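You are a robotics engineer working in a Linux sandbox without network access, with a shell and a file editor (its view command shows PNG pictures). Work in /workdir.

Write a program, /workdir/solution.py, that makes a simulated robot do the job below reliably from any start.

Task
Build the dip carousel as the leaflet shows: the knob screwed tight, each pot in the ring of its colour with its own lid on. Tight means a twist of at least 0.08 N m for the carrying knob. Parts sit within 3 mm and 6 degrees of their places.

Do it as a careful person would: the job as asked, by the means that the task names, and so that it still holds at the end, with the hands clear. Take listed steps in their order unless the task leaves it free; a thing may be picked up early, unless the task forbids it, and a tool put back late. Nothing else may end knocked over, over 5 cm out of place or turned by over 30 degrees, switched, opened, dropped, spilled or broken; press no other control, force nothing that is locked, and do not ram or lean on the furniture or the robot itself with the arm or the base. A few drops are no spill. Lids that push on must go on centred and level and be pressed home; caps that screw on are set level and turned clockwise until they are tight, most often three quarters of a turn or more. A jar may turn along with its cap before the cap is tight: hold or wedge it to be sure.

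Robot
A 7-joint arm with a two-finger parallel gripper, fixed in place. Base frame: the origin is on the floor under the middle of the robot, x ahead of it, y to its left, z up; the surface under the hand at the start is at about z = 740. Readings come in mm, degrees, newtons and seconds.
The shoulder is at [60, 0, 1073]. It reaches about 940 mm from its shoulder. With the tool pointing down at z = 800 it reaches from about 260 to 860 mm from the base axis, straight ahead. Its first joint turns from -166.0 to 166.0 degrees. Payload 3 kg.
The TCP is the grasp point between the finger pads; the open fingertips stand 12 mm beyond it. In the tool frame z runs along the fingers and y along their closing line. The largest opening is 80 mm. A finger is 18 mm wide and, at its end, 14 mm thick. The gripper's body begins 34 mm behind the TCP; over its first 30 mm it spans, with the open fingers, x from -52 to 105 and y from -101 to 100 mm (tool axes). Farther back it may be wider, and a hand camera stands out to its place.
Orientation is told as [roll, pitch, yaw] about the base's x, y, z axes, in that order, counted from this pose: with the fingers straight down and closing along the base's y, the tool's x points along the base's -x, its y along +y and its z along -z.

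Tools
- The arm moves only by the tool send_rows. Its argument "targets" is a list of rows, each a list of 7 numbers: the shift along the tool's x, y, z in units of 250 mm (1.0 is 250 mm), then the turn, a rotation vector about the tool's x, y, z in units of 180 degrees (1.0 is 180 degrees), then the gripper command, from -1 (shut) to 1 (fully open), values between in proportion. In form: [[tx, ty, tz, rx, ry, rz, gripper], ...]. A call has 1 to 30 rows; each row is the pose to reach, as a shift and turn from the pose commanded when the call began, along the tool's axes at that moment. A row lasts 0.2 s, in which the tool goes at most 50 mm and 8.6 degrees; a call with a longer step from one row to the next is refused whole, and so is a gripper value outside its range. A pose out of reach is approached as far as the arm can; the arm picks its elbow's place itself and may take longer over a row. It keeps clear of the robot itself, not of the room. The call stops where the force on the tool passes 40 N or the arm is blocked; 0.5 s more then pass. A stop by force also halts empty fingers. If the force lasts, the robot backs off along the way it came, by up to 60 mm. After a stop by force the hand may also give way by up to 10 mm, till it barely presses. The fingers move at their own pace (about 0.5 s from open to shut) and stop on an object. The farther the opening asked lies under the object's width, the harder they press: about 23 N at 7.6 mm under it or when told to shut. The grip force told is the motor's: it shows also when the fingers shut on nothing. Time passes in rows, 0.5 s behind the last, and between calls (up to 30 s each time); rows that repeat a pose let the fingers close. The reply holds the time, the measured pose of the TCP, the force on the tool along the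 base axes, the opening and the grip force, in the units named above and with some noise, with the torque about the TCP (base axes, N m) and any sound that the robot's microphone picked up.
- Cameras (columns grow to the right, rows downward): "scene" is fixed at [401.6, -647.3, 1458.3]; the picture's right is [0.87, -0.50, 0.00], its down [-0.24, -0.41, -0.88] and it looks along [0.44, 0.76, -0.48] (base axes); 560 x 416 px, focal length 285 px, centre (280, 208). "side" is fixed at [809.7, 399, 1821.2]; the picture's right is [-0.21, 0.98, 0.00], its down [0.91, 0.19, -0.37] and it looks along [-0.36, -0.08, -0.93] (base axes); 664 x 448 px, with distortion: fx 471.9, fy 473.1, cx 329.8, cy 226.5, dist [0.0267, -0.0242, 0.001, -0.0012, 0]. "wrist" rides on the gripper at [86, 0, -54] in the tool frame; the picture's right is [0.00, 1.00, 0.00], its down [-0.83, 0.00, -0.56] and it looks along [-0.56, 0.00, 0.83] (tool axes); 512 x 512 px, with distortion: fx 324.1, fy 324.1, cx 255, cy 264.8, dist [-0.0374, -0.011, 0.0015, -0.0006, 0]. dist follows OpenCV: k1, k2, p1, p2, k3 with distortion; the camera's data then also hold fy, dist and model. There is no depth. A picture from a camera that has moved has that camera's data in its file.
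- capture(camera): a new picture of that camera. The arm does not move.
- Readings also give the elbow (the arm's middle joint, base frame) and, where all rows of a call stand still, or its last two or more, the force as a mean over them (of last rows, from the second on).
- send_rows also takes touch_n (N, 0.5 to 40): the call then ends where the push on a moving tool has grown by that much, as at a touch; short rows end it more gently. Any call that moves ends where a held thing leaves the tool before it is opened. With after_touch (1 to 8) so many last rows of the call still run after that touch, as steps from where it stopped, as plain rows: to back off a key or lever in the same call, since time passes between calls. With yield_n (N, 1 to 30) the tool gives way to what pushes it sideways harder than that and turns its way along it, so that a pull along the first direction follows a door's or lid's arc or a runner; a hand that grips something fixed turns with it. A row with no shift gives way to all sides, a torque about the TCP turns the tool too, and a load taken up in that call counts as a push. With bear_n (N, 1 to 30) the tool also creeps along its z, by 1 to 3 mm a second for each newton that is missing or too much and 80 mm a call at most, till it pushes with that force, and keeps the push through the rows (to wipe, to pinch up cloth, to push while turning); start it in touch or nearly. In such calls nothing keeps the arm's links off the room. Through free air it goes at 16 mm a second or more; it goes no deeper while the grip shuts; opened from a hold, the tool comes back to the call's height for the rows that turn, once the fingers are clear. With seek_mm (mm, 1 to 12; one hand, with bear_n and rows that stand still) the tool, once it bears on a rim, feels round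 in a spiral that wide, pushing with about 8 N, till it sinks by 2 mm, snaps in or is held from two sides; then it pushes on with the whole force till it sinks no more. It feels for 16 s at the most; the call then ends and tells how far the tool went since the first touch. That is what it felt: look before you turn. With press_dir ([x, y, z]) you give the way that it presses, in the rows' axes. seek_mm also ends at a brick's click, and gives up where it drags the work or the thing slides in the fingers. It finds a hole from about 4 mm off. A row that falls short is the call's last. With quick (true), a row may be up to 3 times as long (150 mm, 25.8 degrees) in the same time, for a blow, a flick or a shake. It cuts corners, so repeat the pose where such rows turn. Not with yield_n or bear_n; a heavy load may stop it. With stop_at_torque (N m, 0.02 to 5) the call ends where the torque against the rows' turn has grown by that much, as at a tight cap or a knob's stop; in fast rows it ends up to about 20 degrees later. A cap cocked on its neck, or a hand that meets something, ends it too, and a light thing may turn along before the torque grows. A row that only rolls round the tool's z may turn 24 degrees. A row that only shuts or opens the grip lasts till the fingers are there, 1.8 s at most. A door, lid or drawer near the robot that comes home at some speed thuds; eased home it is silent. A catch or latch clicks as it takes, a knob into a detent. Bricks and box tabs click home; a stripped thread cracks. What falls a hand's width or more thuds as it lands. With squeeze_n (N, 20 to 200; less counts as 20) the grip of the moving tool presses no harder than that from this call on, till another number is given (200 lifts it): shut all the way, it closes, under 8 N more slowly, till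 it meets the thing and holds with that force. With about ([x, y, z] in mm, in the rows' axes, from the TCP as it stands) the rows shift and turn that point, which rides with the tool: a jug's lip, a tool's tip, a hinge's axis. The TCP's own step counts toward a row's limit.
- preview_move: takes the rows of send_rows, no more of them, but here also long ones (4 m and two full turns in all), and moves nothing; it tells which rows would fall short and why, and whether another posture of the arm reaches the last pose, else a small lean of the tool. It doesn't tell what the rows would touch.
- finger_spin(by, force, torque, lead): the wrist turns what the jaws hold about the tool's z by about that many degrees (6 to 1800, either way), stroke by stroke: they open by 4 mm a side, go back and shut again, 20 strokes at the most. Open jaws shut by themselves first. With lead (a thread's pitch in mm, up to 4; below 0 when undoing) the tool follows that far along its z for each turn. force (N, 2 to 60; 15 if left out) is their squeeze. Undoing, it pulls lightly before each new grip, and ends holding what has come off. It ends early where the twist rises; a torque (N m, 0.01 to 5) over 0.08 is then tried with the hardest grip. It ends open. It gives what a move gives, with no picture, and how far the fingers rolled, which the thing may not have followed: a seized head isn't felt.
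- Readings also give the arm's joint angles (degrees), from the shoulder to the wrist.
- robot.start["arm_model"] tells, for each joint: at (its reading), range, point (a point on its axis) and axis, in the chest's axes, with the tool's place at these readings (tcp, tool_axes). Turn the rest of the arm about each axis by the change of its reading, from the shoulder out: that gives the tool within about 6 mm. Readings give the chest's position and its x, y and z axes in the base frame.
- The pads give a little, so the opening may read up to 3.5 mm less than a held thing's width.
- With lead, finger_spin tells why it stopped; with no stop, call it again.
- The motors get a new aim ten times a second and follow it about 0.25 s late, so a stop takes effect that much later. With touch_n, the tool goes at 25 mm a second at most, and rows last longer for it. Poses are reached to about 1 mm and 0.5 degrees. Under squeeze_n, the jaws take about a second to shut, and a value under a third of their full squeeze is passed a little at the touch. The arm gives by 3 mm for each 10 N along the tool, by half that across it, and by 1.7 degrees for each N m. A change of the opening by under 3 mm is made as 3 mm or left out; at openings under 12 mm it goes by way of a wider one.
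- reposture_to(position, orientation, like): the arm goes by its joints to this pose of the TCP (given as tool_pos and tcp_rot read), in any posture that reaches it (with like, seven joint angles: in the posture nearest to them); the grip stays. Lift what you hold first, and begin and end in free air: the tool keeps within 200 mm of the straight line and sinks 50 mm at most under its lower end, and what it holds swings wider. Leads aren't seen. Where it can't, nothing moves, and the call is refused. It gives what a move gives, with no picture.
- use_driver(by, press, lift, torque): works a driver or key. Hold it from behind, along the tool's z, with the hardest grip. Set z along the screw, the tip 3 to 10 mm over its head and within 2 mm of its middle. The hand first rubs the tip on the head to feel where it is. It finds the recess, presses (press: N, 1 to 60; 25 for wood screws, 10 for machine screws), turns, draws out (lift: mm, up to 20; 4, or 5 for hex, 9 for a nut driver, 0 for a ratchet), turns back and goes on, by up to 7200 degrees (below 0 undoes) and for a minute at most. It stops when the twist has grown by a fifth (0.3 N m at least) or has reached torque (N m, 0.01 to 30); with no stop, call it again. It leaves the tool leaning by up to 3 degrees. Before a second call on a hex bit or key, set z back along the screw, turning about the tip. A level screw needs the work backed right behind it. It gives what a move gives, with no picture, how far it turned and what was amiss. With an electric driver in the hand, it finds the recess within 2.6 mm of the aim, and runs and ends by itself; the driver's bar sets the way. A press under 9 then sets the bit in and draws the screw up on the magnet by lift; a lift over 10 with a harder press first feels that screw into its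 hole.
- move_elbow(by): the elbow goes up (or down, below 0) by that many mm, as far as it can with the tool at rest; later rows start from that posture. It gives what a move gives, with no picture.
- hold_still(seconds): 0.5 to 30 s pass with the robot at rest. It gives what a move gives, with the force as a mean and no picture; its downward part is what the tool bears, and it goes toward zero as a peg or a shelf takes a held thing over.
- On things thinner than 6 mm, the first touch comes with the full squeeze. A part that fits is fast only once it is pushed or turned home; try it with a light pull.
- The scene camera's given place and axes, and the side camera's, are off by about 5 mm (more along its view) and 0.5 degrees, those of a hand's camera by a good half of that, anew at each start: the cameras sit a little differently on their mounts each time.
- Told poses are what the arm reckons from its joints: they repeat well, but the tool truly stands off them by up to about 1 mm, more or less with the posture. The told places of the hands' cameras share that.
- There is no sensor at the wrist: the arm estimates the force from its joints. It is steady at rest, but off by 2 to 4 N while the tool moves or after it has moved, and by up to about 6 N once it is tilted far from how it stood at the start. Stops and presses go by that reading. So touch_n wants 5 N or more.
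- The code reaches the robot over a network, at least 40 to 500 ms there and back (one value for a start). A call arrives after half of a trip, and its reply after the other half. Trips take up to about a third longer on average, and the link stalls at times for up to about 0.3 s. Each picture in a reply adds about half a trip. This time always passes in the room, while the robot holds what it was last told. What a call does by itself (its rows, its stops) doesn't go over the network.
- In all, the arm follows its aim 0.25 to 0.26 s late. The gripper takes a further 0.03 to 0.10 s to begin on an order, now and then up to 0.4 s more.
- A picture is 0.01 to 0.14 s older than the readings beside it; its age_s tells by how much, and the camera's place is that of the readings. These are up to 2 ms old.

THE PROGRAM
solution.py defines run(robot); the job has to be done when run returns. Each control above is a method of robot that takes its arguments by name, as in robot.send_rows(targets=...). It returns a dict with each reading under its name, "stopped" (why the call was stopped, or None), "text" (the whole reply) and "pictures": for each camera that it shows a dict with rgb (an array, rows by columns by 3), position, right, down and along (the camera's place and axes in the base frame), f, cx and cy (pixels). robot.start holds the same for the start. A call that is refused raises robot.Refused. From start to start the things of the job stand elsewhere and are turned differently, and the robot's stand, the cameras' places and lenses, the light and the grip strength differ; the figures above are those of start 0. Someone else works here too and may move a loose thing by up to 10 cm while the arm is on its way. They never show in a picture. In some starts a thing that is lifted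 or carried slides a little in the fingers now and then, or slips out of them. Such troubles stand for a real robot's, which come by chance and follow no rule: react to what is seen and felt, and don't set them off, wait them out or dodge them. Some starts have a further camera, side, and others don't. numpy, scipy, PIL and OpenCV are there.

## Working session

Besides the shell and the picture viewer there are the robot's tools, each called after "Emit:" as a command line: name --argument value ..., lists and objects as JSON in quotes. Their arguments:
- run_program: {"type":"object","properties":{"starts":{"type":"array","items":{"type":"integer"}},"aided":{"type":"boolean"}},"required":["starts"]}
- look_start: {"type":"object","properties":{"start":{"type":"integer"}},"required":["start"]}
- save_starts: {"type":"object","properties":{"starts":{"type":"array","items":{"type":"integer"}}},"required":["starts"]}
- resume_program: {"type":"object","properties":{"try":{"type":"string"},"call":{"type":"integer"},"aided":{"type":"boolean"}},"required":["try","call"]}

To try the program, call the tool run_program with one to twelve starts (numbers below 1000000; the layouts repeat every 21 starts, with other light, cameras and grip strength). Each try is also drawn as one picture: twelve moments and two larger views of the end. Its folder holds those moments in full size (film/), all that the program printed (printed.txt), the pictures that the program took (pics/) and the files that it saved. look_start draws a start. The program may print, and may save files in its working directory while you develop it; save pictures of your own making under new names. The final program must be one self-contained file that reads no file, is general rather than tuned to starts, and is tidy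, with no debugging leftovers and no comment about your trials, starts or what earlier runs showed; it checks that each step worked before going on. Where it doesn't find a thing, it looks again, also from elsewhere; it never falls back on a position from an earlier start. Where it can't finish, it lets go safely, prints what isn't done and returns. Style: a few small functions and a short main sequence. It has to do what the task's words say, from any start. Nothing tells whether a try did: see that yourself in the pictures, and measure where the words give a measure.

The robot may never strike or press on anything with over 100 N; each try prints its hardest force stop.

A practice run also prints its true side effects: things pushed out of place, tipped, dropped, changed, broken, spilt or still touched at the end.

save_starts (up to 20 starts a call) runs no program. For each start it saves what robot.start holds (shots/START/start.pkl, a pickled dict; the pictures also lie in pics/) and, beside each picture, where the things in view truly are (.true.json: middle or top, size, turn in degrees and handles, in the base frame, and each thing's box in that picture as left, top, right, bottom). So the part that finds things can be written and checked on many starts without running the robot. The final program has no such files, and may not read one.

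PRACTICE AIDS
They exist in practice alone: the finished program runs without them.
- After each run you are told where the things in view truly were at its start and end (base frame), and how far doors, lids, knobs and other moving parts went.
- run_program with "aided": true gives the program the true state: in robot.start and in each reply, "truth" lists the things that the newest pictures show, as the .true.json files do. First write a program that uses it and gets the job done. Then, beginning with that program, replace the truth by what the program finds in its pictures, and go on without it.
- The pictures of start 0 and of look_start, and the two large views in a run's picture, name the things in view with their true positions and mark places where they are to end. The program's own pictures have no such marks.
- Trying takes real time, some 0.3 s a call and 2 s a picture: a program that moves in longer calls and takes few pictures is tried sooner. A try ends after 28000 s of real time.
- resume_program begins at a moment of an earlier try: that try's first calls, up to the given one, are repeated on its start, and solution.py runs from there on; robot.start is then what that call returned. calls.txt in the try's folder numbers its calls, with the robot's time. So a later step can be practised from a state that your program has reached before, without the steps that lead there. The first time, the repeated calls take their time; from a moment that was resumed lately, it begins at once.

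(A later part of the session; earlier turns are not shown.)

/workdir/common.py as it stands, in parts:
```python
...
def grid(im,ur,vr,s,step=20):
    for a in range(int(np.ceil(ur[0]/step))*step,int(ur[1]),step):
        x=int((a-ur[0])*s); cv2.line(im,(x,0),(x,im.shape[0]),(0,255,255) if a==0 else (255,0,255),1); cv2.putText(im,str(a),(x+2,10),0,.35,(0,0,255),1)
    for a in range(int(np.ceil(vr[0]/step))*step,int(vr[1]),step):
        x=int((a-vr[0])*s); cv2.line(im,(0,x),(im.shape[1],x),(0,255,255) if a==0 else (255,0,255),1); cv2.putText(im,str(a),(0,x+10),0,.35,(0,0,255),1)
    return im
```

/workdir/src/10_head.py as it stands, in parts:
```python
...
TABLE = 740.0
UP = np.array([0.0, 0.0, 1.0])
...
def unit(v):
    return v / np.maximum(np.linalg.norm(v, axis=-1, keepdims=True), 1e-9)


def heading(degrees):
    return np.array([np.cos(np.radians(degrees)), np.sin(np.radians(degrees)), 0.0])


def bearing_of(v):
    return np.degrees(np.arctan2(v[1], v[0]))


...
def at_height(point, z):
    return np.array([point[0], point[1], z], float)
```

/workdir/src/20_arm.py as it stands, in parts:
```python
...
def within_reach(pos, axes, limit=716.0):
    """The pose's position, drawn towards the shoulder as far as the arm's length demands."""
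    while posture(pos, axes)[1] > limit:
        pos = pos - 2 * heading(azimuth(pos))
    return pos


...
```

View /workdir/v/a.png

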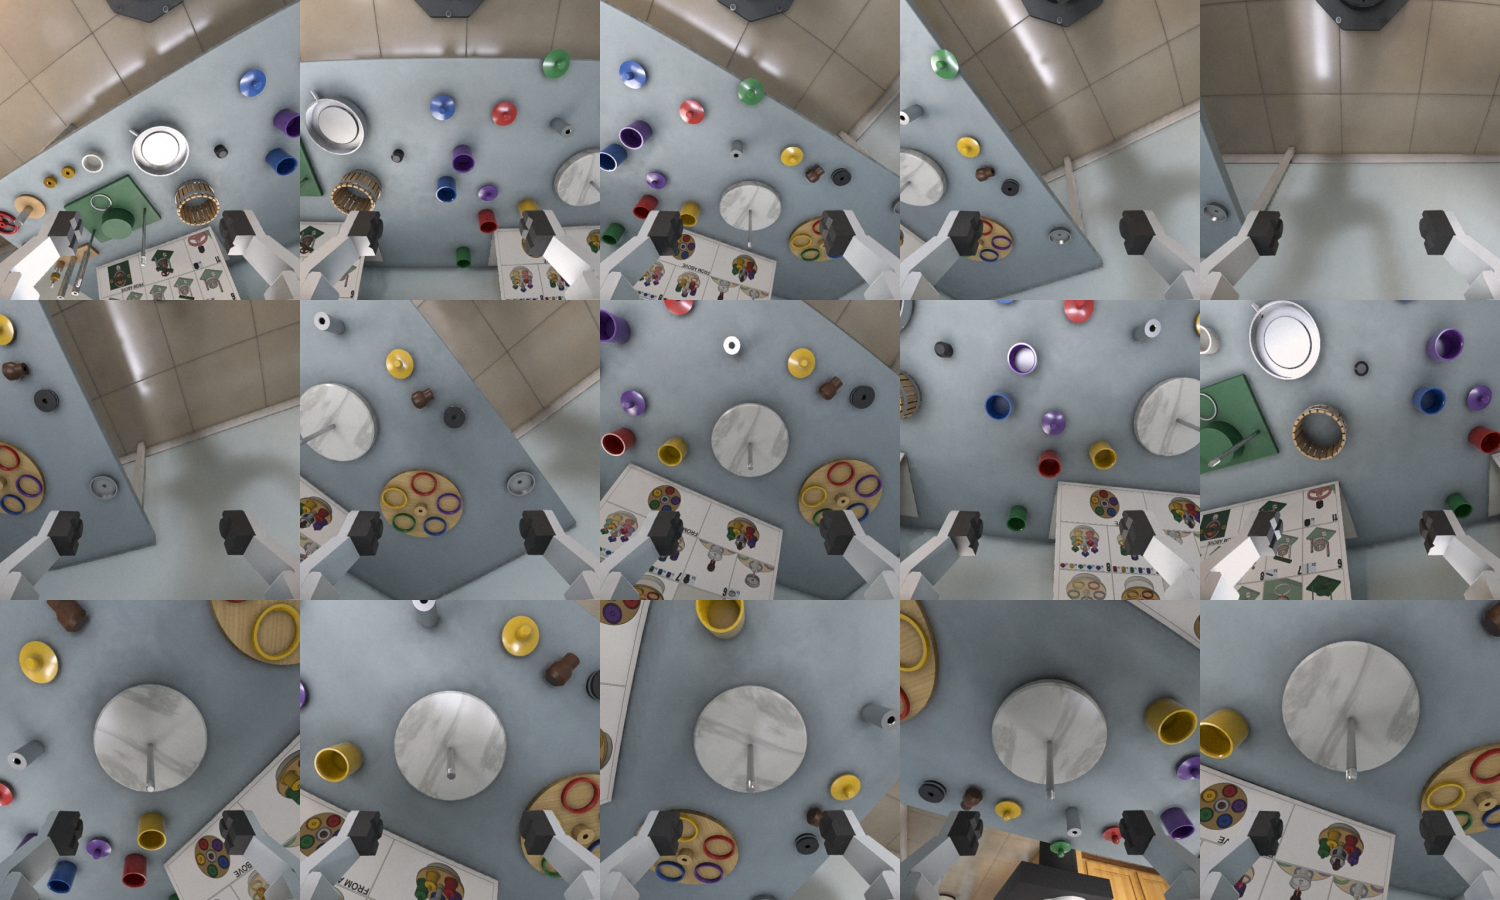

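```bash
cd /workdir; cat > src/30_parts.py <<'E'
# ---------------------------------------------------------------- the parts


@dataclass(frozen=True)
class Shape:
    """A solid of revolution. Heights count from its underside, along its axis."""
    profile: tuple   # corners (radius, height) of its cross-section
    rims: tuple      # the corners that show as edges in a picture
    drums: tuple     # cylinders (radius, from, to) that enclose it
    waist: tuple     # where the jaws take it: (radius, from, to)

    @property
    def radius(self):
        return max(r for r, _ in self.profile)

    @property
    def height(self):
        return max(z for _, z in self.profile)


SHAPES = {
    "foot": Shape(((0, 0), (80, 0), (80, 23), (77, 26), (4, 26), (4, 131), (2.8, 132), (0, 132)),
                  (1, 2, 3, 4, 5), ((80, 0, 26), (4, 26, 132)), (4, 26, 132)),
    "bearing": Shape(((4.6, 0), (21.9, 0), (21.9, 14), (4.6, 14)),
                     (0, 1, 2, 3), ((22, 0, 14),), (22, 0, 14)),
    "turntable": Shape(((4.4, 0), (103.7, 0), (103.7, 9), (14.9, 9), (14.9, 26), (4.4, 26)),
                       (1, 2, 3, 4, 5), ((104, 0, 9), (15, 9, 26)), (15, 9, 26)),
    "ring": Shape(((26.5, 0), (30.3, 0), (30.3, 8), (26.5, 8)),
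                  (0, 1, 2, 3), ((30.5, 0, 8),), (30.5, 0, 8)),
    "spacer": Shape(((4.4, 0), (12.9, 0), (12.9, 50), (4.4, 50)),
                    (0, 1, 2, 3), ((13, 0, 50),), (13, 0, 50)),
    "dish": Shape(((5.2, 0), (29.7, 0), (32.9, 14), (29.8, 14), (27.2, 4.3), (5.2, 4.3)),
                  (0, 1, 2, 3, 4, 5), ((33, 0, 14),), (33, 0, 14)),
    "knob": Shape(((4.8, 0), (10.8, 0), (10.8, 13.2), (15.8, 22), (15.8, 34.2), (10.1, 39), (0, 39), (0, 16),
                   (4.8, 16)), (0, 1, 2, 3, 4, 5), ((11, 0, 13), (16, 13, 39)), (16, 22, 34)),
    "pot": Shape(((0, 0), (24, 0), (24, 44), (21.6, 44), (21.6, 3), (0, 3)),
                 (1, 2, 3), ((24, 0, 44),), (24, 0, 44)),
    "lid": Shape(((0, 0), (20, 0), (20, 6), (25, 6), (25, 9.2), (7, 14.4), (7, 26.8), (5, 29.4), (0, 29.4)),
                 (1, 3, 4, 5, 7), ((25, 0, 12), (7, 12, 29.4)), (7, 14.4, 28)),
}
COLOURS = ("red", "yellow", "green", "blue", "purple")
RING_CIRCLE = 70.0


@dataclass
class Part:
    kind: str
    pos: np.ndarray                                      # the middle of its underside
    axis: np.ndarray = field(default_factory=UP.copy)
    colour: str = ""
    support: float = 0.0                                 # the share of its outline that the pictures show

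    @property
    def name(self):
        return f"{self.colour} {self.kind}".strip()

    @property
    def shape(self):
        return SHAPES[self.kind]

    @property
    def centre(self):
        return self.pos + self.axis * self.shape.height / 2

    @property
    def lean(self):
        return np.degrees(np.arccos(np.clip(self.axis[2], -1, 1)))

    @property
    def frame(self):
        across = unit(np.cross(np.eye(3)[np.argmin(np.abs(self.axis))], self.axis))
        return np.stack([across, np.cross(self.axis, across), self.axis], 1)

    def columns(self):
        """Upright cylinders (x, y, radius, bottom, top) that enclose the part."""
        level, rise = np.linalg.norm(self.axis[:2]), abs(self.axis[2])
        rows = []
        for radius, low, high in self.shape.drums:
            half = (high - low) / 2
            x, y, z = self.pos + self.axis * (low + half)
            wide = min(np.hypot(radius, half), radius + half * level)
            tall = half * rise + radius * level
            rows.append((x, y, wide, z - tall, z + tall))
        if self.kind == "turntable":
            rows.append((*self.pos[:2], RING_CIRCLE + 30.5, self.pos[2], self.pos[2] + 17))
        return np.array(rows)


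def resting(kind, centre, axis, level):
    """A part that lies on a level surface with its axis as given."""
    shape = SHAPES[kind]
    lowest = min(z * axis[2] - r * np.linalg.norm(axis[:2]) for r, z in shape.profile)
    return Part(kind, at_height(centre - axis * shape.height / 2, level - lowest), axis)


def columns_of(parts):
    return np.concatenate([part.columns() for part in parts] + [np.zeros((0, 5))])


def in_solid(profile, radius, z):
    inside = np.zeros(radius.shape, bool)
    for (r0, z0), (r1, z1) in zip(profile, profile[1:] + profile[:1]):
        if z0 != z1:
            inside ^= ((z0 > z) != (z1 > z)) & (radius < r0 + (z - z0) * (r1 - r0) / (z1 - z0))
    return inside


def outline(part, eye):
    """Points and tangents of the part's rims and flanks, as far as they can be seen from the eye."""
    profile, frame = part.shape.profile, part.frame
    eye = (eye - part.pos) @ frame
    points, tangents = [], []
    for radius, z in (profile[i] for i in part.shape.rims):
        angle = np.linspace(0, 2 * np.pi, int(np.clip(2.5 * radius, 14, 90)), endpoint=False)
        points.append(np.stack([radius * np.cos(angle), radius * np.sin(angle), 0 * angle + z], 1))
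        tangents.append(np.stack([-np.sin(angle), np.cos(angle), 0 * angle], 1))
    for (r0, z0), (r1, z1) in zip(profile, profile[1:]):
        if z1 - z0 < 4:
            continue
        cosine = (r0 + (r1 - r0) / (z1 - z0) * (eye[2] - z0)) / max(np.linalg.norm(eye[:2]), 1e-6)
        for side in (-1, 1) if abs(cosine) < 0.8 else ():
            out = heading(bearing_of(eye) + side * np.degrees(np.arccos(cosine)))
            count = int((z1 - z0) / 3)
            edge = out * (r1 - r0) + UP * (z1 - z0)
            points.append(out * r0 + UP * z0 + (np.arange(count)[:, None] + 0.5) / count * edge)
            tangents.append(np.tile(unit(edge), (count, 1)))
    points, tangents = np.concatenate(points), np.concatenate(tangents)
    rays = points[:, None] + unit(eye - points)[:, None] * np.geomspace(0.8, 100, 24)[:, None]
    seen = ~in_solid(profile, np.hypot(rays[..., 0], rays[..., 1]) + 0.1, rays[..., 2]).any(1)
    return points[seen] @ frame.T + part.pos, tangents[seen] @ frame.T


def hidden(points, eye, columns):
    """Which points have one of the upright cylinders between them and the eye."""
    rise = np.maximum(eye[2] - points[:, 2:], 1e-6)
    first = np.clip((columns[:, 3] - points[:, 2:]) / rise, 0, 1)
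    last = np.clip((columns[:, 4] - 1 - points[:, 2:]) / rise, 0, 1)
    way = (eye - points)[:, None, :2]
    gap = columns[:, :2] - points[:, None, :2]
    nearest = np.clip((gap * way).sum(2) / np.maximum((way * way).sum(2), 1e-6), first, last)
    return ((np.linalg.norm(gap - nearest[..., None] * way, axis=2) < columns[:, 2]) & (last > first)).any(1)


E
cat > src/40_vision.py <<'E'
# ---------------------------------------------------------------- seeing

NO_COLUMNS = np.zeros((0, 5))
HUES = {"red": 10, "yellow": 60, "green": 125, "blue": 235, "purple": 290}


def finger_boxes(opening):
    """The fingers as boxes (low corner, high corner) in the tool frame."""
    half = opening / 2
    right = [((-9.5, half, -9), (9.5, half + 14.5, 12)),
             ((-10.5, half + 8, -19), (10.5, half + 21, -9)),
             ((-11, half + 10, -35), (11, half + 27, -19))]
    return right + [((a[0], -b[1], a[2]), (b[0], -a[1], b[2])) for a, b in right]


def box_points(low, high, spacing=np.inf):
    """A lattice of points on the faces of a box, corners included."""
    ticks = [np.linspace(a, b, int((b - a) / spacing) + 2) for a, b in zip(low, high)]
    points = np.stack(np.meshgrid(*ticks), -1).reshape(-1, 3)
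    return points[(np.isclose(points, low) | np.isclose(points, high)).any(1)]


class View:
    """One wrist picture without distortion. `mount` is the camera's error (shift, turn), shared by all views."""

    def __init__(self, picture, arm, mount):
        self.mount = mount
        self.told_eye = np.array(picture["position"], float)
        told_axes = np.stack([picture["right"], picture["down"], picture["along"]], 1)
        self.told_axes = Rotation.from_matrix(told_axes).as_matrix()
        self.lens = np.array([[picture["f"], 0, picture["cx"]],
                              [0, picture.get("fy", picture["f"]), picture["cy"]], [0, 0, 1]])
        rgb = np.asarray(picture["rgb"], np.float32)
        size = rgb.shape[1::-1]
        maps = cv2.initUndistortRectifyMap(self.lens, np.array(picture.get("dist", [0.0] * 5), float), None,
                                           self.lens, size, cv2.CV_32FC1)
        straight = cv2.remap(rgb, *maps, cv2.INTER_CUBIC, borderMode=cv2.BORDER_REPLICATE)
        self.rgb = cv2.GaussianBlur(np.clip(straight, 0, 255), (0, 0), 0.7)
        self.grain = float(np.median(np.linalg.norm(self.rgb[:, 2:] - self.rgb[:, :-2], axis=2)))
        self.valid = np.zeros(rgb.shape[:2], np.uint8)
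        self.valid[3:-3, 3:-3] = 1
        margin = 1.0 if mount.any() else 4.0
        for low, high in finger_boxes(arm.width):
            corners = box_points(np.subtract(low, margin), np.add(high, margin))
            self.paint(self.valid, corners @ arm.axes.T + arm.pos, 0)

    @property
    def eye(self):
        return self.told_eye + self.told_axes @ self.mount[:3]

    @property
    def axes(self):
        return self.told_axes @ cv2.Rodrigues(self.mount[3:])[0]

    def project(self, points):
        rays = (points - self.eye) @ self.axes @ self.lens.T
        return rays[..., :2] / np.maximum(rays[..., 2:], 1e-3)

    def paint(self, image, points, value):
        """Fills the convex hull of the points' pictures."""
        if ((points - self.eye) @ self.axes[:, 2]).min() > 5:
            cv2.fillConvexPoly(image, cv2.convexHull(np.round(self.project(points)).astype(np.int32)), value)

    def shows(self, pixels):
        column, row = np.clip(np.round(pixels), 0, np.array(self.valid.shape[::-1]) - 1).astype(int).T
        return self.valid[row, column] > 0

    def sample(self, pixels):
        pixels = pixels.astype(np.float32)
        return cv2.remap(self.rgb, pixels[..., 0], pixels[..., 1], cv2.INTER_LINEAR)

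    def onto(self, image, grid, z):
        """The image as it lies on the level plane at height z."""
        plane = np.array([[grid.cell, 0, grid.corner[0]], [0, grid.cell, grid.corner[1]], [0, 0, z]], float)
        plane[:, 2] -= self.eye
        mapping = self.lens @ self.axes.T @ plane
        flat = cv2.warpPerspective(image, mapping, grid.size, flags=cv2.INTER_LINEAR | cv2.WARP_INVERSE_MAP)
        depth = mapping[2, 0] * np.arange(grid.size[0]) + mapping[2, 1] * np.arange(grid.size[1])[:, None]
        flat[depth + mapping[2, 2] < 1] = 0
        return flat

    def edges(self, part, reach, blockers):
        """For each point of the outline: its normal in the picture, the way to the edge there, and its clarity."""
        points, tangents = outline(part, self.eye)
        pixels = self.project(points)
        keep = self.shows(pixels) & ~hidden(points, self.eye, blockers)
        if keep.sum() < 8:
            return None
        points, pixels = points[keep], pixels[keep]
        along = unit(self.project(points + 0.1 * tangents[keep]) - pixels)
        normals = along[:, ::-1] * [1, -1]
        steps = np.arange(-reach - 1.5, reach + 1.6, 0.5)
        across = pixels[:, None] + normals[:, None] * steps[:, None]
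        ahead, behind = self.sample(across + along[:, None]), self.sample(across - along[:, None])
        values = (ahead + behind + self.sample(across)) / 3
        slope = np.linalg.norm(values[:, 4:] - values[:, :-4], axis=2)
        skew = np.linalg.norm(ahead - behind, axis=2)[:, 2:-2]
        floor = 1.5 * self.grain + 0.06 * values.mean((1, 2))[:, None]
        clarity = slope**2 / (slope**2 + 4 * skew**2 + floor**2)
        peaks = (slope[:, 1:-1] >= slope[:, 2:]) & (slope[:, 1:-1] > slope[:, :-2])
        merit = peaks * clarity[:, 1:-1] * np.exp(-(steps[3:-3] / reach)**2)
        rows, best = np.arange(len(points)), merit.argmax(1)
        left, middle, right = (slope[rows, best + i] for i in range(3))
        offsets = steps[3:-3][best] + 0.25 * np.clip((left - right) / np.minimum(left - 2 * middle + right, -1e-6), -1, 1)
        return points, normals, offsets, clarity[rows, best + 1] * peaks[rows, best]


@dataclass
class Grid:
    """A raster over the table; columns run along x and rows along y."""
    corner: np.ndarray
    size: tuple
    cell: float

    @staticmethod
    def around(centre, half, cell):
        count = int(2 * half / cell) + 1
        return Grid(np.array(centre[:2]) - half, (count, count), cell)


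def fit(views, part, freedom, reaches=(5, 3, 2), blockers=NO_COLUMNS, frame=np.eye(3), calibrate=False):
    """The part moved so that its outline meets the pictures' edges.

    freedom: how far it is expected to be off, in shifts along and turns about the axes of `frame`.
    With calibrate, the camera's mount is corrected too.
    """
    part = replace(part)
    spread = np.array([*freedom[:3], *np.radians(freedom[3:]), *np.multiply([4, 4, 4, 0.01, 0.01, 0.01], calibrate)])
    moved = np.zeros(12)
    for reach in reaches:
        rows, offsets, weights = [], [], []
        for view in views:
            found = view.edges(part, reach, blockers)
            if found is None:
                continue
            points, normals, offset, clarity = found
            local = (points - view.eye) @ view.axes
            slope = np.c_[normals, -(normals * local[:, :2]).sum(1) / local[:, 2]] * view.lens[0, 0] / local[:, 2:]
            pull = slope @ view.axes.T
            rows.append(np.c_[pull @ frame, np.cross(points - part.centre, pull) @ frame,
                              -slope, -np.cross(local, slope)])
            offsets.append(offset)
            weights.append(clarity**2)
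        if not rows:
            break
        rows, offsets, weights = np.concatenate(rows) * spread, np.concatenate(offsets), np.concatenate(weights)
        step = np.zeros(12)
        for scale in (reach, reach / 2, reach / 4, reach / 4):
            weight = 0.3 * weights / (1 + ((offsets - rows @ step) / scale)**2)**2
            step = np.linalg.solve((rows.T * weight) @ rows + np.eye(12), rows.T @ (weight * offsets) - moved)
        moved += step
        step = step * spread
        centre = part.centre + frame @ step[:3]
        part.axis = Rotation.from_rotvec(frame @ step[3:6]).apply(part.axis)
        part.pos = centre - part.axis * part.shape.height / 2
        views[0].mount += step[6:]
    part.support = support(views, part, blockers)
    return part


def support(views, part, blockers=NO_COLUMNS):
    """The share of the part's outline at which the pictures have an edge."""
    found = [edges for edges in (view.edges(part, 1.5, blockers) for view in views) if edges is not None]
    hits = [clarity * np.exp(-(offsets / 1.5)**2) for _, _, offsets, clarity in found]
    return float(sum(hit.sum() for hit in hits) / (sum(len(hit) for hit in hits) + 10))


def tint(views, part, blockers=NO_COLUMNS):
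    """Hue, strength of colour and brightness of the part's surface, against the pictures' prevailing grey."""
    profile = np.array(part.shape.profile, float)
    middles = (profile + np.roll(profile, -1, 0)) / 2
    angle = np.linspace(0, 2 * np.pi, 16, endpoint=False)
    points = np.concatenate([np.stack([r * np.cos(angle), r * np.sin(angle), 0 * angle + z], 1)
                             for r, z in middles if r > part.shape.radius / 2]) @ part.frame.T + part.pos
    colours = []
    for view in views:
        pixels = view.project(points)
        keep = view.shows(pixels) & ~hidden(points, view.eye, blockers)
        if keep.sum() > 8:
            colours.append(np.log(view.sample(pixels[None, keep])[0] + 8) - view.grey)
    if not colours:
        return 0.0, 0.0, 0.0
    red, green, blue = np.concatenate(colours).T
    chroma = np.median([red - (green + blue) / 2, (green - blue) * 0.866], axis=1)
    return bearing_of(chroma) % 360, np.linalg.norm(chroma), np.median(red + green + blue) / 3


def edge_field(views, grid, z):
    """On the plane at height z: the doubled direction of the edges, weighted by how well the views agree."""
    total, count = np.zeros((*grid.size[::-1], 2), np.float32), np.full(grid.size[::-1], 0.3, np.float32)
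    for view in views:
        valid = cv2.erode(view.onto(view.valid, grid, z), np.ones((3, 3), np.uint8))
        x, y, wide, tall = cv2.boundingRect(valid)
        if not wide:
            continue
        window = Grid(grid.corner + grid.cell * np.array([x, y]), (wide, tall), grid.cell)
        blur = 0.4 * grid.cell * view.lens[0, 0] / (view.eye[2] - z)
        flat = view.onto(np.log(cv2.GaussianBlur(view.rgb, (0, 0), blur) + 20), window, z)
        dx, dy = (cv2.Sobel(flat, -1, *order, scale=0.25) for order in ((1, 0), (0, 1)))
        xx, yy, xy = (np.einsum("ijk,ijk->ij", a, b) for a, b in ((dx, dx), (dy, dy), (dx, dy)))
        crop = np.s_[y:y + tall, x:x + wide]
        total[crop] += np.stack([xx - yy, 2 * xy], -1) * (valid[crop] / (xx + yy + 0.01))[..., None]
        count[crop] += valid[crop]
    return total / count[..., None]


def matches(field_, grid, polygon, count):
    """The places (x, y) at which a closed outline fits the edge field best."""
    half = int(np.abs(polygon).max() / grid.cell) + 2
    kernel = np.zeros((2 * half + 1, 2 * half + 1, 2), np.float32)
    length = 0.0
    for start, end in zip(polygon, np.roll(polygon, -1, 0)):
        side = np.linalg.norm(end - start)
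        angle = 2 * np.radians(bearing_of(end - start) + 90)
        samples = int(side) + 1
        column, row = np.round(np.linspace(start, end, samples, endpoint=False) / grid.cell + half).astype(int).T
        np.add.at(kernel, (row, column), np.array([np.cos(angle), np.sin(angle)]) * side / samples)
        length += side
    score = sum(cv2.filter2D(np.ascontiguousarray(field_[..., i]), -1, kernel[..., i] / length) for i in (0, 1))
    rows, columns = np.nonzero((score == cv2.dilate(score, np.ones((7, 7), np.uint8))) & (score > 0.15))
    order = np.argsort(-score[rows, columns])[:count]
    return [(score[rows[i], columns[i]], grid.corner + grid.cell * np.array([columns[i], rows[i]])) for i in order]


def circle(radius):
    angle = np.linspace(0, 2 * np.pi, 72, endpoint=False)
    return radius * np.stack([np.cos(angle), np.sin(angle)], 1)


E
cat > dev.py <<'E'
import pickle,glob,numpy as np,cv2,time,types
src=''.join(open(f).read() for f in sorted(glob.glob('/workdir/src/*.py')))
exec(src,globals())
NAMES={'marble carousel foot':'foot','bearing ring':'bearing','carousel turntable':'turntable','spacer tube':'spacer','garnish dish':'dish','carrying knob':'knob'}
for c in COLOURS: NAMES[c+' dip pot']=c+' pot'; NAMES[c+' pot lid']=c+' lid'
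def load(path,mount=None):
    S=pickle.load(open(path,'rb')); mount=np.zeros(6) if mount is None else mount
    V=[View(s,types.SimpleNamespace(pos=s['p'],axes=s['R'],width=s['width']),mount) for s in S]
    T={}
    for v,s in zip(V,S):
        v.tag=s.get('tag')
        for t in s.get('truth') or []: T[NAMES.get(t['name'],t['name'])]=t
    return V,T,mount
def tpart(n,t):
    k=n.split()[-1]; ax=UP if t['tilt']==0 else heading(t['yaw']+180)
    p=resting(k,np.array(t['centre']),ax,740); p.colour=n.split()[0] if ' ' in n else ''; return p
def overlay(v,parts,z=1,blockers=NO_COLUMNS):
    im=cv2.resize((v.rgb[:,:,::-1]*(.6+.4*v.valid[...,None])).astype(np.uint8),None,fx=z,fy=z,interpolation=cv2.INTER_CUBIC)
    for p in parts:
        P=outline(p,v.eye)[0]; P=P[~hidden(P,v.eye,blockers)]
        for q in (v.project(P)+.5)*z-.5:
            if abs(q).max()<5000: cv2.circle(im,tuple(np.round(q*8).astype(int)),6,(255,0,255),-1,cv2.LINE_AA,3)
    return im
E
cat > t1.py <<'E'
from dev import *
for f in sorted(glob.glob('runs/011_*/shots.pkl')):
    V,T,m=load(f); t0=time.time()
    g=Grid(np.array([-200.,-600]),(300,400),4.)
    ms=matches(edge_field(V[:5],g,TABLE+24),g,circle(79),3); t1=time.time()
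    c=[fit(V[:5],resting('foot',at_height(p,0),UP,TABLE),(10,10,0,0,0,0)) for s,p in ms]
    print(f[9:16],[(round(float(s),2),round(k.support,2)) for (s,p),k in zip(ms,c)],round(t1-t0,2),end=' ')
    foot=max(c,key=lambda k:k.support)
    foot=fit(V[10:],foot,(10,10,5,0,0,0),(12,8,6,4,3,2,2),calibrate=True)
    print(np.round(foot.pos-[*T['foot']['centre'][:2],740],2),round(foot.support,2),np.round(m[:3],1),np.round(np.degrees(m[3:]),2),round(time.time()-t1,2),[round(v.grain,1) for v in V[:3]])
    print('   per view',[np.round(fit([v],foot,(3,3,0,0,0,0),(2,2)).pos-foot.pos,1)[:2].tolist() for v in V[10:]])
    out=[]
    for n,t in T.items():
        if n in NAMES.values() and n!='foot':
            p0=tpart(n,t); p=fit(V[:10],p0,(5,5,0,0,0,10*(t['tilt']>0))); out.append((n[:1]+n.split()[-1][:3],round(float(np.linalg.norm(p.centre-p0.centre)),1),round(p.support,2)))
    print('   ',' '.join(f'{a}:{b},{c}' for a,b,c in out))
E
python3 t1.py
```

```text
start42 [(0.78, 0.45), (0.46, 0.17), (0.38, 0.2)] 0.07 [-0.53  1.83  0.78] 0.64 [ 0.9 -2.8  0.6] [0.17 0.29 0.04] 0.26 [3.2, 2.9, 2.8]
   per view [[-0.1, -0.1], [-0.0, 0.1], [0.1, -0.1], [0.1, 0.0], [0.0, 0.0]]
    bbea:2.3,0.73 ttur:2.2,0.71 sspa:2.4,0.65 ddis:1.9,0.58 rpot:1.5,0.61 rlid:1.6,0.61 ypot:1.3,0.68 ylid:1.8,0.66 gpot:1.9,0.57 glid:1.0,0.59 bpot:1.8,0.53 blid:2.1,0.61 ppot:0.6,0.58 plid:1.7,0.58 kkno:2.3,0.46
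start44 [(0.76, 0.49), (0.47, 0.24), (0.46, 0.19)] 0.06 [-0.11  1.18 -0.34] 0.69 [0.5 1.7 3.2] [-0.08  0.31  0.11] 0.27 [2.1, 2.0, 1.8]
   per view [[-0.0, -0.1], [-0.1, 0.2], [0.2, -0.2], [0.0, 0.0], [-0.0, 0.0]]
    bbea:1.4,0.74 ttur:0.9,0.81 sspa:0.7,0.68 ddis:0.9,0.73 rpot:0.9,0.62 rlid:1.3,0.73 ypot:1.8,0.66 ylid:0.8,0.72 gpot:1.6,0.62 glid:1.1,0.69 bpot:1.3,0.67 blid:1.5,0.67 ppot:2.2,0.65 plid:1.7,0.64 kkno:1.4,0.49
start46 [(0.71, 0.52), (0.35, 0.3), (0.34, 0.17)] 0.07 [0.1  0.84 0.43] 0.73 [-1.6  4.6  2.4] [ 0.07  0.51 -0.1 ] 0.26 [1.9, 1.6, 1.6]
   per view [[0.0, 0.0], [0.0, -0.1], [0.0, 0.1], [-0.0, -0.1], [-0.1, -0.0]]
    bbea:0.7,0.78 ttur:1.5,0.81 sspa:0.8,0.66 ddis:0.8,0.66 rpot:0.9,0.62 rlid:1.4,0.66 ypot:0.8,0.72 ylid:1.1,0.77 gpot:1.1,0.6 glid:1.0,0.64 bpot:0.9,0.66 blid:1.3,0.63 ppot:0.7,0.67 plid:0.2,0.65 kkno:0.8,0.5
start48 [(0.71, 0.53), (0.5, 0.15), (0.36, 0.22)] 0.06 [-1.42  1.73 -0.46] 0.65 [0.  0.3 2.1] [ 0.17 -0.17 -0.27] 0.26 [2.2, 2.5, 2.1]
   per view [[-0.1, 0.0], [0.1, -0.1], [-0.1, 0.1], [0.0, -0.0], [-0.0, 0.0]]
    bbea:2.4,0.56 ttur:2.4,0.69 sspa:1.6,0.5 ddis:0.6,0.58 rpot:3.5,0.56 rlid:3.3,0.55 ypot:2.3,0.54 ylid:1.2,0.62 gpot:1.9,0.49 glid:1.5,0.55 bpot:2.9,0.48 blid:1.6,0.5 ppot:1.5,0.47 plid:2.4,0.52 kkno:3.3,0.36
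start50 [(0.74, 0.55), (0.46, 0.15), (0.34, 0.18)] 0.06 [ 0.74  0.1  -0.54] 0.68 [-1.5 -0.8 -4.2] [ 0.25  0.28 -0.27] 0.23 [3.0, 2.6, 2.7]
   per view [[0.0, -0.1], [-0.1, 0.0], [0.2, -0.1], [0.0, -0.0], [0.0, 0.1]]
    bbea:1.0,0.66 ttur:1.5,0.74 sspa:1.7,0.44 ddis:2.1,0.6 rpot:1.6,0.57 rlid:0.2,0.57 ypot:1.6,0.72 ylid:0.6,0.67 gpot:3.4,0.58 glid:1.6,0.51 bpot:1.0,0.56 blid:1.2,0.49 ppot:1.0,0.54 plid:1.1,0.49 kkno:0.3,0.44
start53 [(0.75, 0.51), (0.42, 0.15), (0.37, 0.12)] 0.04 [-0.99  0.44  0.61] 0.62 [ 0.1 -1.  -2.3] [ 0.09  0.23 -0.02] 0.17 [3.8, 3.3, 3.6]
   per view [[0.1, 0.1], [0.1, -0.2], [-0.1, -0.2], [-0.1, 0.0], [0.0, 0.0]]
    bbea:2.1,0.49 ttur:2.9,0.61 sspa:2.6,0.46 ddis:3.3,0.52 rpot:2.7,0.56 rlid:2.9,0.48 ypot:1.8,0.46 ylid:1.8,0.5 gpot:1.6,0.47 glid:1.5,0.43 bpot:0.3,0.48 blid:0.9,0.44 ppot:1.0,0.43 plid:1.4,0.41 kkno:0.7,0.39
start58 [(0.72, 0.59), (0.45, 0.18), (0.32, 0.15)] 0.05 [1.13 0.81 0.05] 0.72 [0.7 0.  2.2] [-0.25  0.05 -0.29] 0.17 [2.1, 1.7, 2.0]
   per view [[0.1, -0.0], [0.0, -0.0], [0.1, -0.1], [-0.1, -0.0], [-0.1, -0.0]]
    bbea:0.5,0.72 ttur:1.0,0.74 sspa:1.4,0.63 ddis:0.4,0.62 rpot:2.3,0.69 rlid:0.9,0.65 ypot:1.2,0.67 ylid:1.0,0.56 gpot:2.1,0.65 glid:0.6,0.56 bpot:2.2,0.7 blid:1.9,0.59 ppot:1.0,0.62 plid:2.4,0.53 kkno:1.1,0.52
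```

```bash
cd /workdir; ls; cat src/10_head.py src/20_arm.py
```

```text
common.py
dev.py
exp
geo.py
geo1.py
par.pkl
pics
runs
shots
solution.py
src
start0
t1.py
v
"""Builds the dip carousel: bearing, turntable, spacer, dish and knob on the rod, then pots and lids.

Lengths are in mm and angles in degrees. Everything is found with the wrist camera, by fitting
the parts' outlines to the edges in its pictures.
"""
from dataclasses import dataclass, field, replace

import cv2
import numpy as np
from scipy.spatial.transform import Rotation

TABLE = 740.0
UP = np.array([0.0, 0.0, 1.0])


class Setback(Exception):
    """A step did not work out; it may be tried again."""


def turn(axes, degrees):
    return Rotation.from_euler(axes, degrees, degrees=True).as_matrix()


def unit(v):
    return v / np.maximum(np.linalg.norm(v, axis=-1, keepdims=True), 1e-9)


def heading(degrees):
    return np.array([np.cos(np.radians(degrees)), np.sin(np.radians(degrees)), 0.0])


def bearing_of(v):
    return np.degrees(np.arctan2(v[1], v[0]))


def wrap(degrees, middle=0.0):
    return (degrees - middle + 180) % 360 - 180 + middle


def at_height(point, z):
    return np.array([point[0], point[1], z], float)


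# ---------------------------------------------------------------- the arm

SHOULDER = np.array([60.0, 0.0, 1073.0])
UPPER_ARM, FOREARM, WRIST_BACK, WRIST_ASIDE = 326.6, 392.8, 207.0, 88.0
TOOL_DOWN = np.diag([-1.0, 1.0, -1.0])


def tool_axes(yaw, tilt):
    """Tool orientation with level jaws; a positive tilt raises the camera's side."""
    return turn("yz", [tilt, yaw]) @ TOOL_DOWN


def azimuth(point):
    return bearing_of(point - SHOULDER)


def posture(pos, axes):
    """Estimate, with the elbow up: wrist centre, its distance from the shoulder, joints 6 and 7."""
    along = axes[:, 2]
    hub = pos - WRIST_BACK * along
    forearm = unit(hub - SHOULDER)
    for step in range(3):
        aside = -unit(forearm - (forearm @ along) * along)
        wrist = hub + WRIST_ASIDE * aside
        span = np.linalg.norm(wrist - SHOULDER)
        if step == 0:
            stretch = span
        bend = np.arccos(min((FOREARM**2 + span**2 - UPPER_ARM**2) / (2 * FOREARM * span), 1))
        pitch = np.arcsin((wrist[2] - SHOULDER[2]) / span) - bend - np.radians(12.1)
        forearm = np.cos(pitch) * heading(azimuth(wrist)) + np.sin(pitch) * UP
    joint6 = np.degrees(np.arccos(forearm @ along)) * np.sign(aside @ (SHOULDER - hub))
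    joint7 = wrap(-bearing_of(aside @ axes), -45)
    return wrist, stretch, joint6, joint7


def within_reach(pos, axes, limit=716.0):
    """The pose's position, drawn towards the shoulder as far as the arm's length demands."""
    while posture(pos, axes)[1] > limit:
        pos = pos - 2 * heading(azimuth(pos))
    return pos


class Arm:
    """Moves the tool to poses given in the base frame as position, yaw and tilt."""

    def __init__(self, robot):
        self.robot = robot
        self.opening = 80.0
        self.note(robot.start)

    def note(self, reply, aim=None):
        """Takes in a reply. The commanded pose is the last aim, drawn towards the measured pose."""
        self.reply = reply
        self.pos = np.array(reply["tool_pos"], float)
        self.axes = turn("xyz", reply["tcp_rot"]) @ TOOL_DOWN
        self.width = reply["width"]
        self.aim_pos, self.aim_axes = self.pos, self.axes
        if aim is not None and not reply["stopped"]:
            miss = Rotation.from_matrix(aim[1].T @ self.axes).as_rotvec()
            if np.linalg.norm(self.pos - aim[0]) < 2.5 and np.linalg.norm(miss) < 0.025:
                self.aim_pos = aim[0] + 0.3 * (self.pos - aim[0])
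                self.aim_axes = aim[1] @ Rotation.from_rotvec(0.3 * miss).as_matrix()
        self.yaw = wrap(bearing_of(self.aim_axes[:, 1]) - 90, azimuth(self.pos) - reply["joint angles"][6])
        self.tilt = np.degrees(np.arctan2(self.aim_axes[2, 0], -self.aim_axes[2, 2]))

    def follow(self, poses, **options):
        """Runs through the poses, one row each. Returns False where the arm was stopped or fell short."""
        for first in range(0, len(poses), 24):
            batch = poses[first:first + 24]
            rows = [[*(self.aim_axes.T @ (pos - self.aim_pos) / 250),
                     *(Rotation.from_matrix(self.aim_axes.T @ axes).as_rotvec() / np.pi),
                     self.opening / 40 - 1] for pos, axes in batch]
            self.note(self.robot.send_rows(targets=np.array(rows).tolist(), **options), batch[-1])
            skew = Rotation.from_matrix(self.axes.T @ batch[-1][1]).magnitude()
            if self.reply["stopped"] or np.linalg.norm(self.pos - batch[-1][0]) > 6 or skew > 0.05:
                return False
        return True

    def path(self, goal, yaw=None, tilt=None, step=30.0):
        """Poses from here to the goal: straight, or round the shoulder where that is a long way."""
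        yaw = self.yaw if yaw is None else yaw
        tilt = self.tilt if tilt is None else tilt
        if max(abs(wrap(yaw - self.yaw)), abs(tilt - self.tilt)) > 10 or np.linalg.norm((goal - self.pos)[:2]) > 50:
            yaw = wrap(yaw, azimuth(goal) - posture(goal, tool_axes(yaw, tilt))[3])
        else:
            yaw = wrap(yaw, self.yaw)
        start = self.aim_pos
        ends = np.array([[np.linalg.norm((p - SHOULDER)[:2]), azimuth(p), p[2], a, b]
                         for p, a, b in ((start, self.yaw, self.tilt), (goal, yaw, tilt))])
        change = ends[1] - ends[0]
        length = np.linalg.norm([change[0], np.radians(change[1]) * ends[:, 0].max(), change[2]])
        count = int(max(length / step, np.hypot(*change[3:]) / 6)) + 1
        poses = []
        for share in np.arange(1, count + 1) / count:
            radius, angle, z, a, b = ends[0] + share * change
            axes = tool_axes(a, b)
            pos = at_height(SHOULDER + radius * heading(angle), z)
            poses.append((within_reach(pos, axes) if length > 60 or abs(change[3]) > 10 else pos, axes))
        return poses

    def move(self, goal, yaw=None, tilt=None, step=30.0):
        poses = self.path(goal, yaw, tilt, step)
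        if not self.follow(poses + poses[-1:]):
            raise Setback("the arm did not get to its pose")

    def feel(self, goal, force, step=4.0, **options):
        """Moves slowly towards the goal. Returns True where the tool met something on the way."""
        return not self.follow(self.path(goal, step=step), touch_n=force, **options)

    def jaws(self, opening, **options):
        self.opening = float(np.clip(opening, 0, 80))
        self.follow([(self.aim_pos, self.aim_axes)] * 2, **options)

    def rise(self, z):
        if self.pos[2] < z - 2:
            self.move(at_height(self.aim_pos, z))

    def travel(self, goal, yaw, tilt, height):
        """Up to the height, across, and down to the goal."""
        self.rise(height)
        self.move(at_height(goal, max(goal[2], height)), yaw, tilt)
        if goal[2] < height:
            self.move(goal, yaw, tilt)
```

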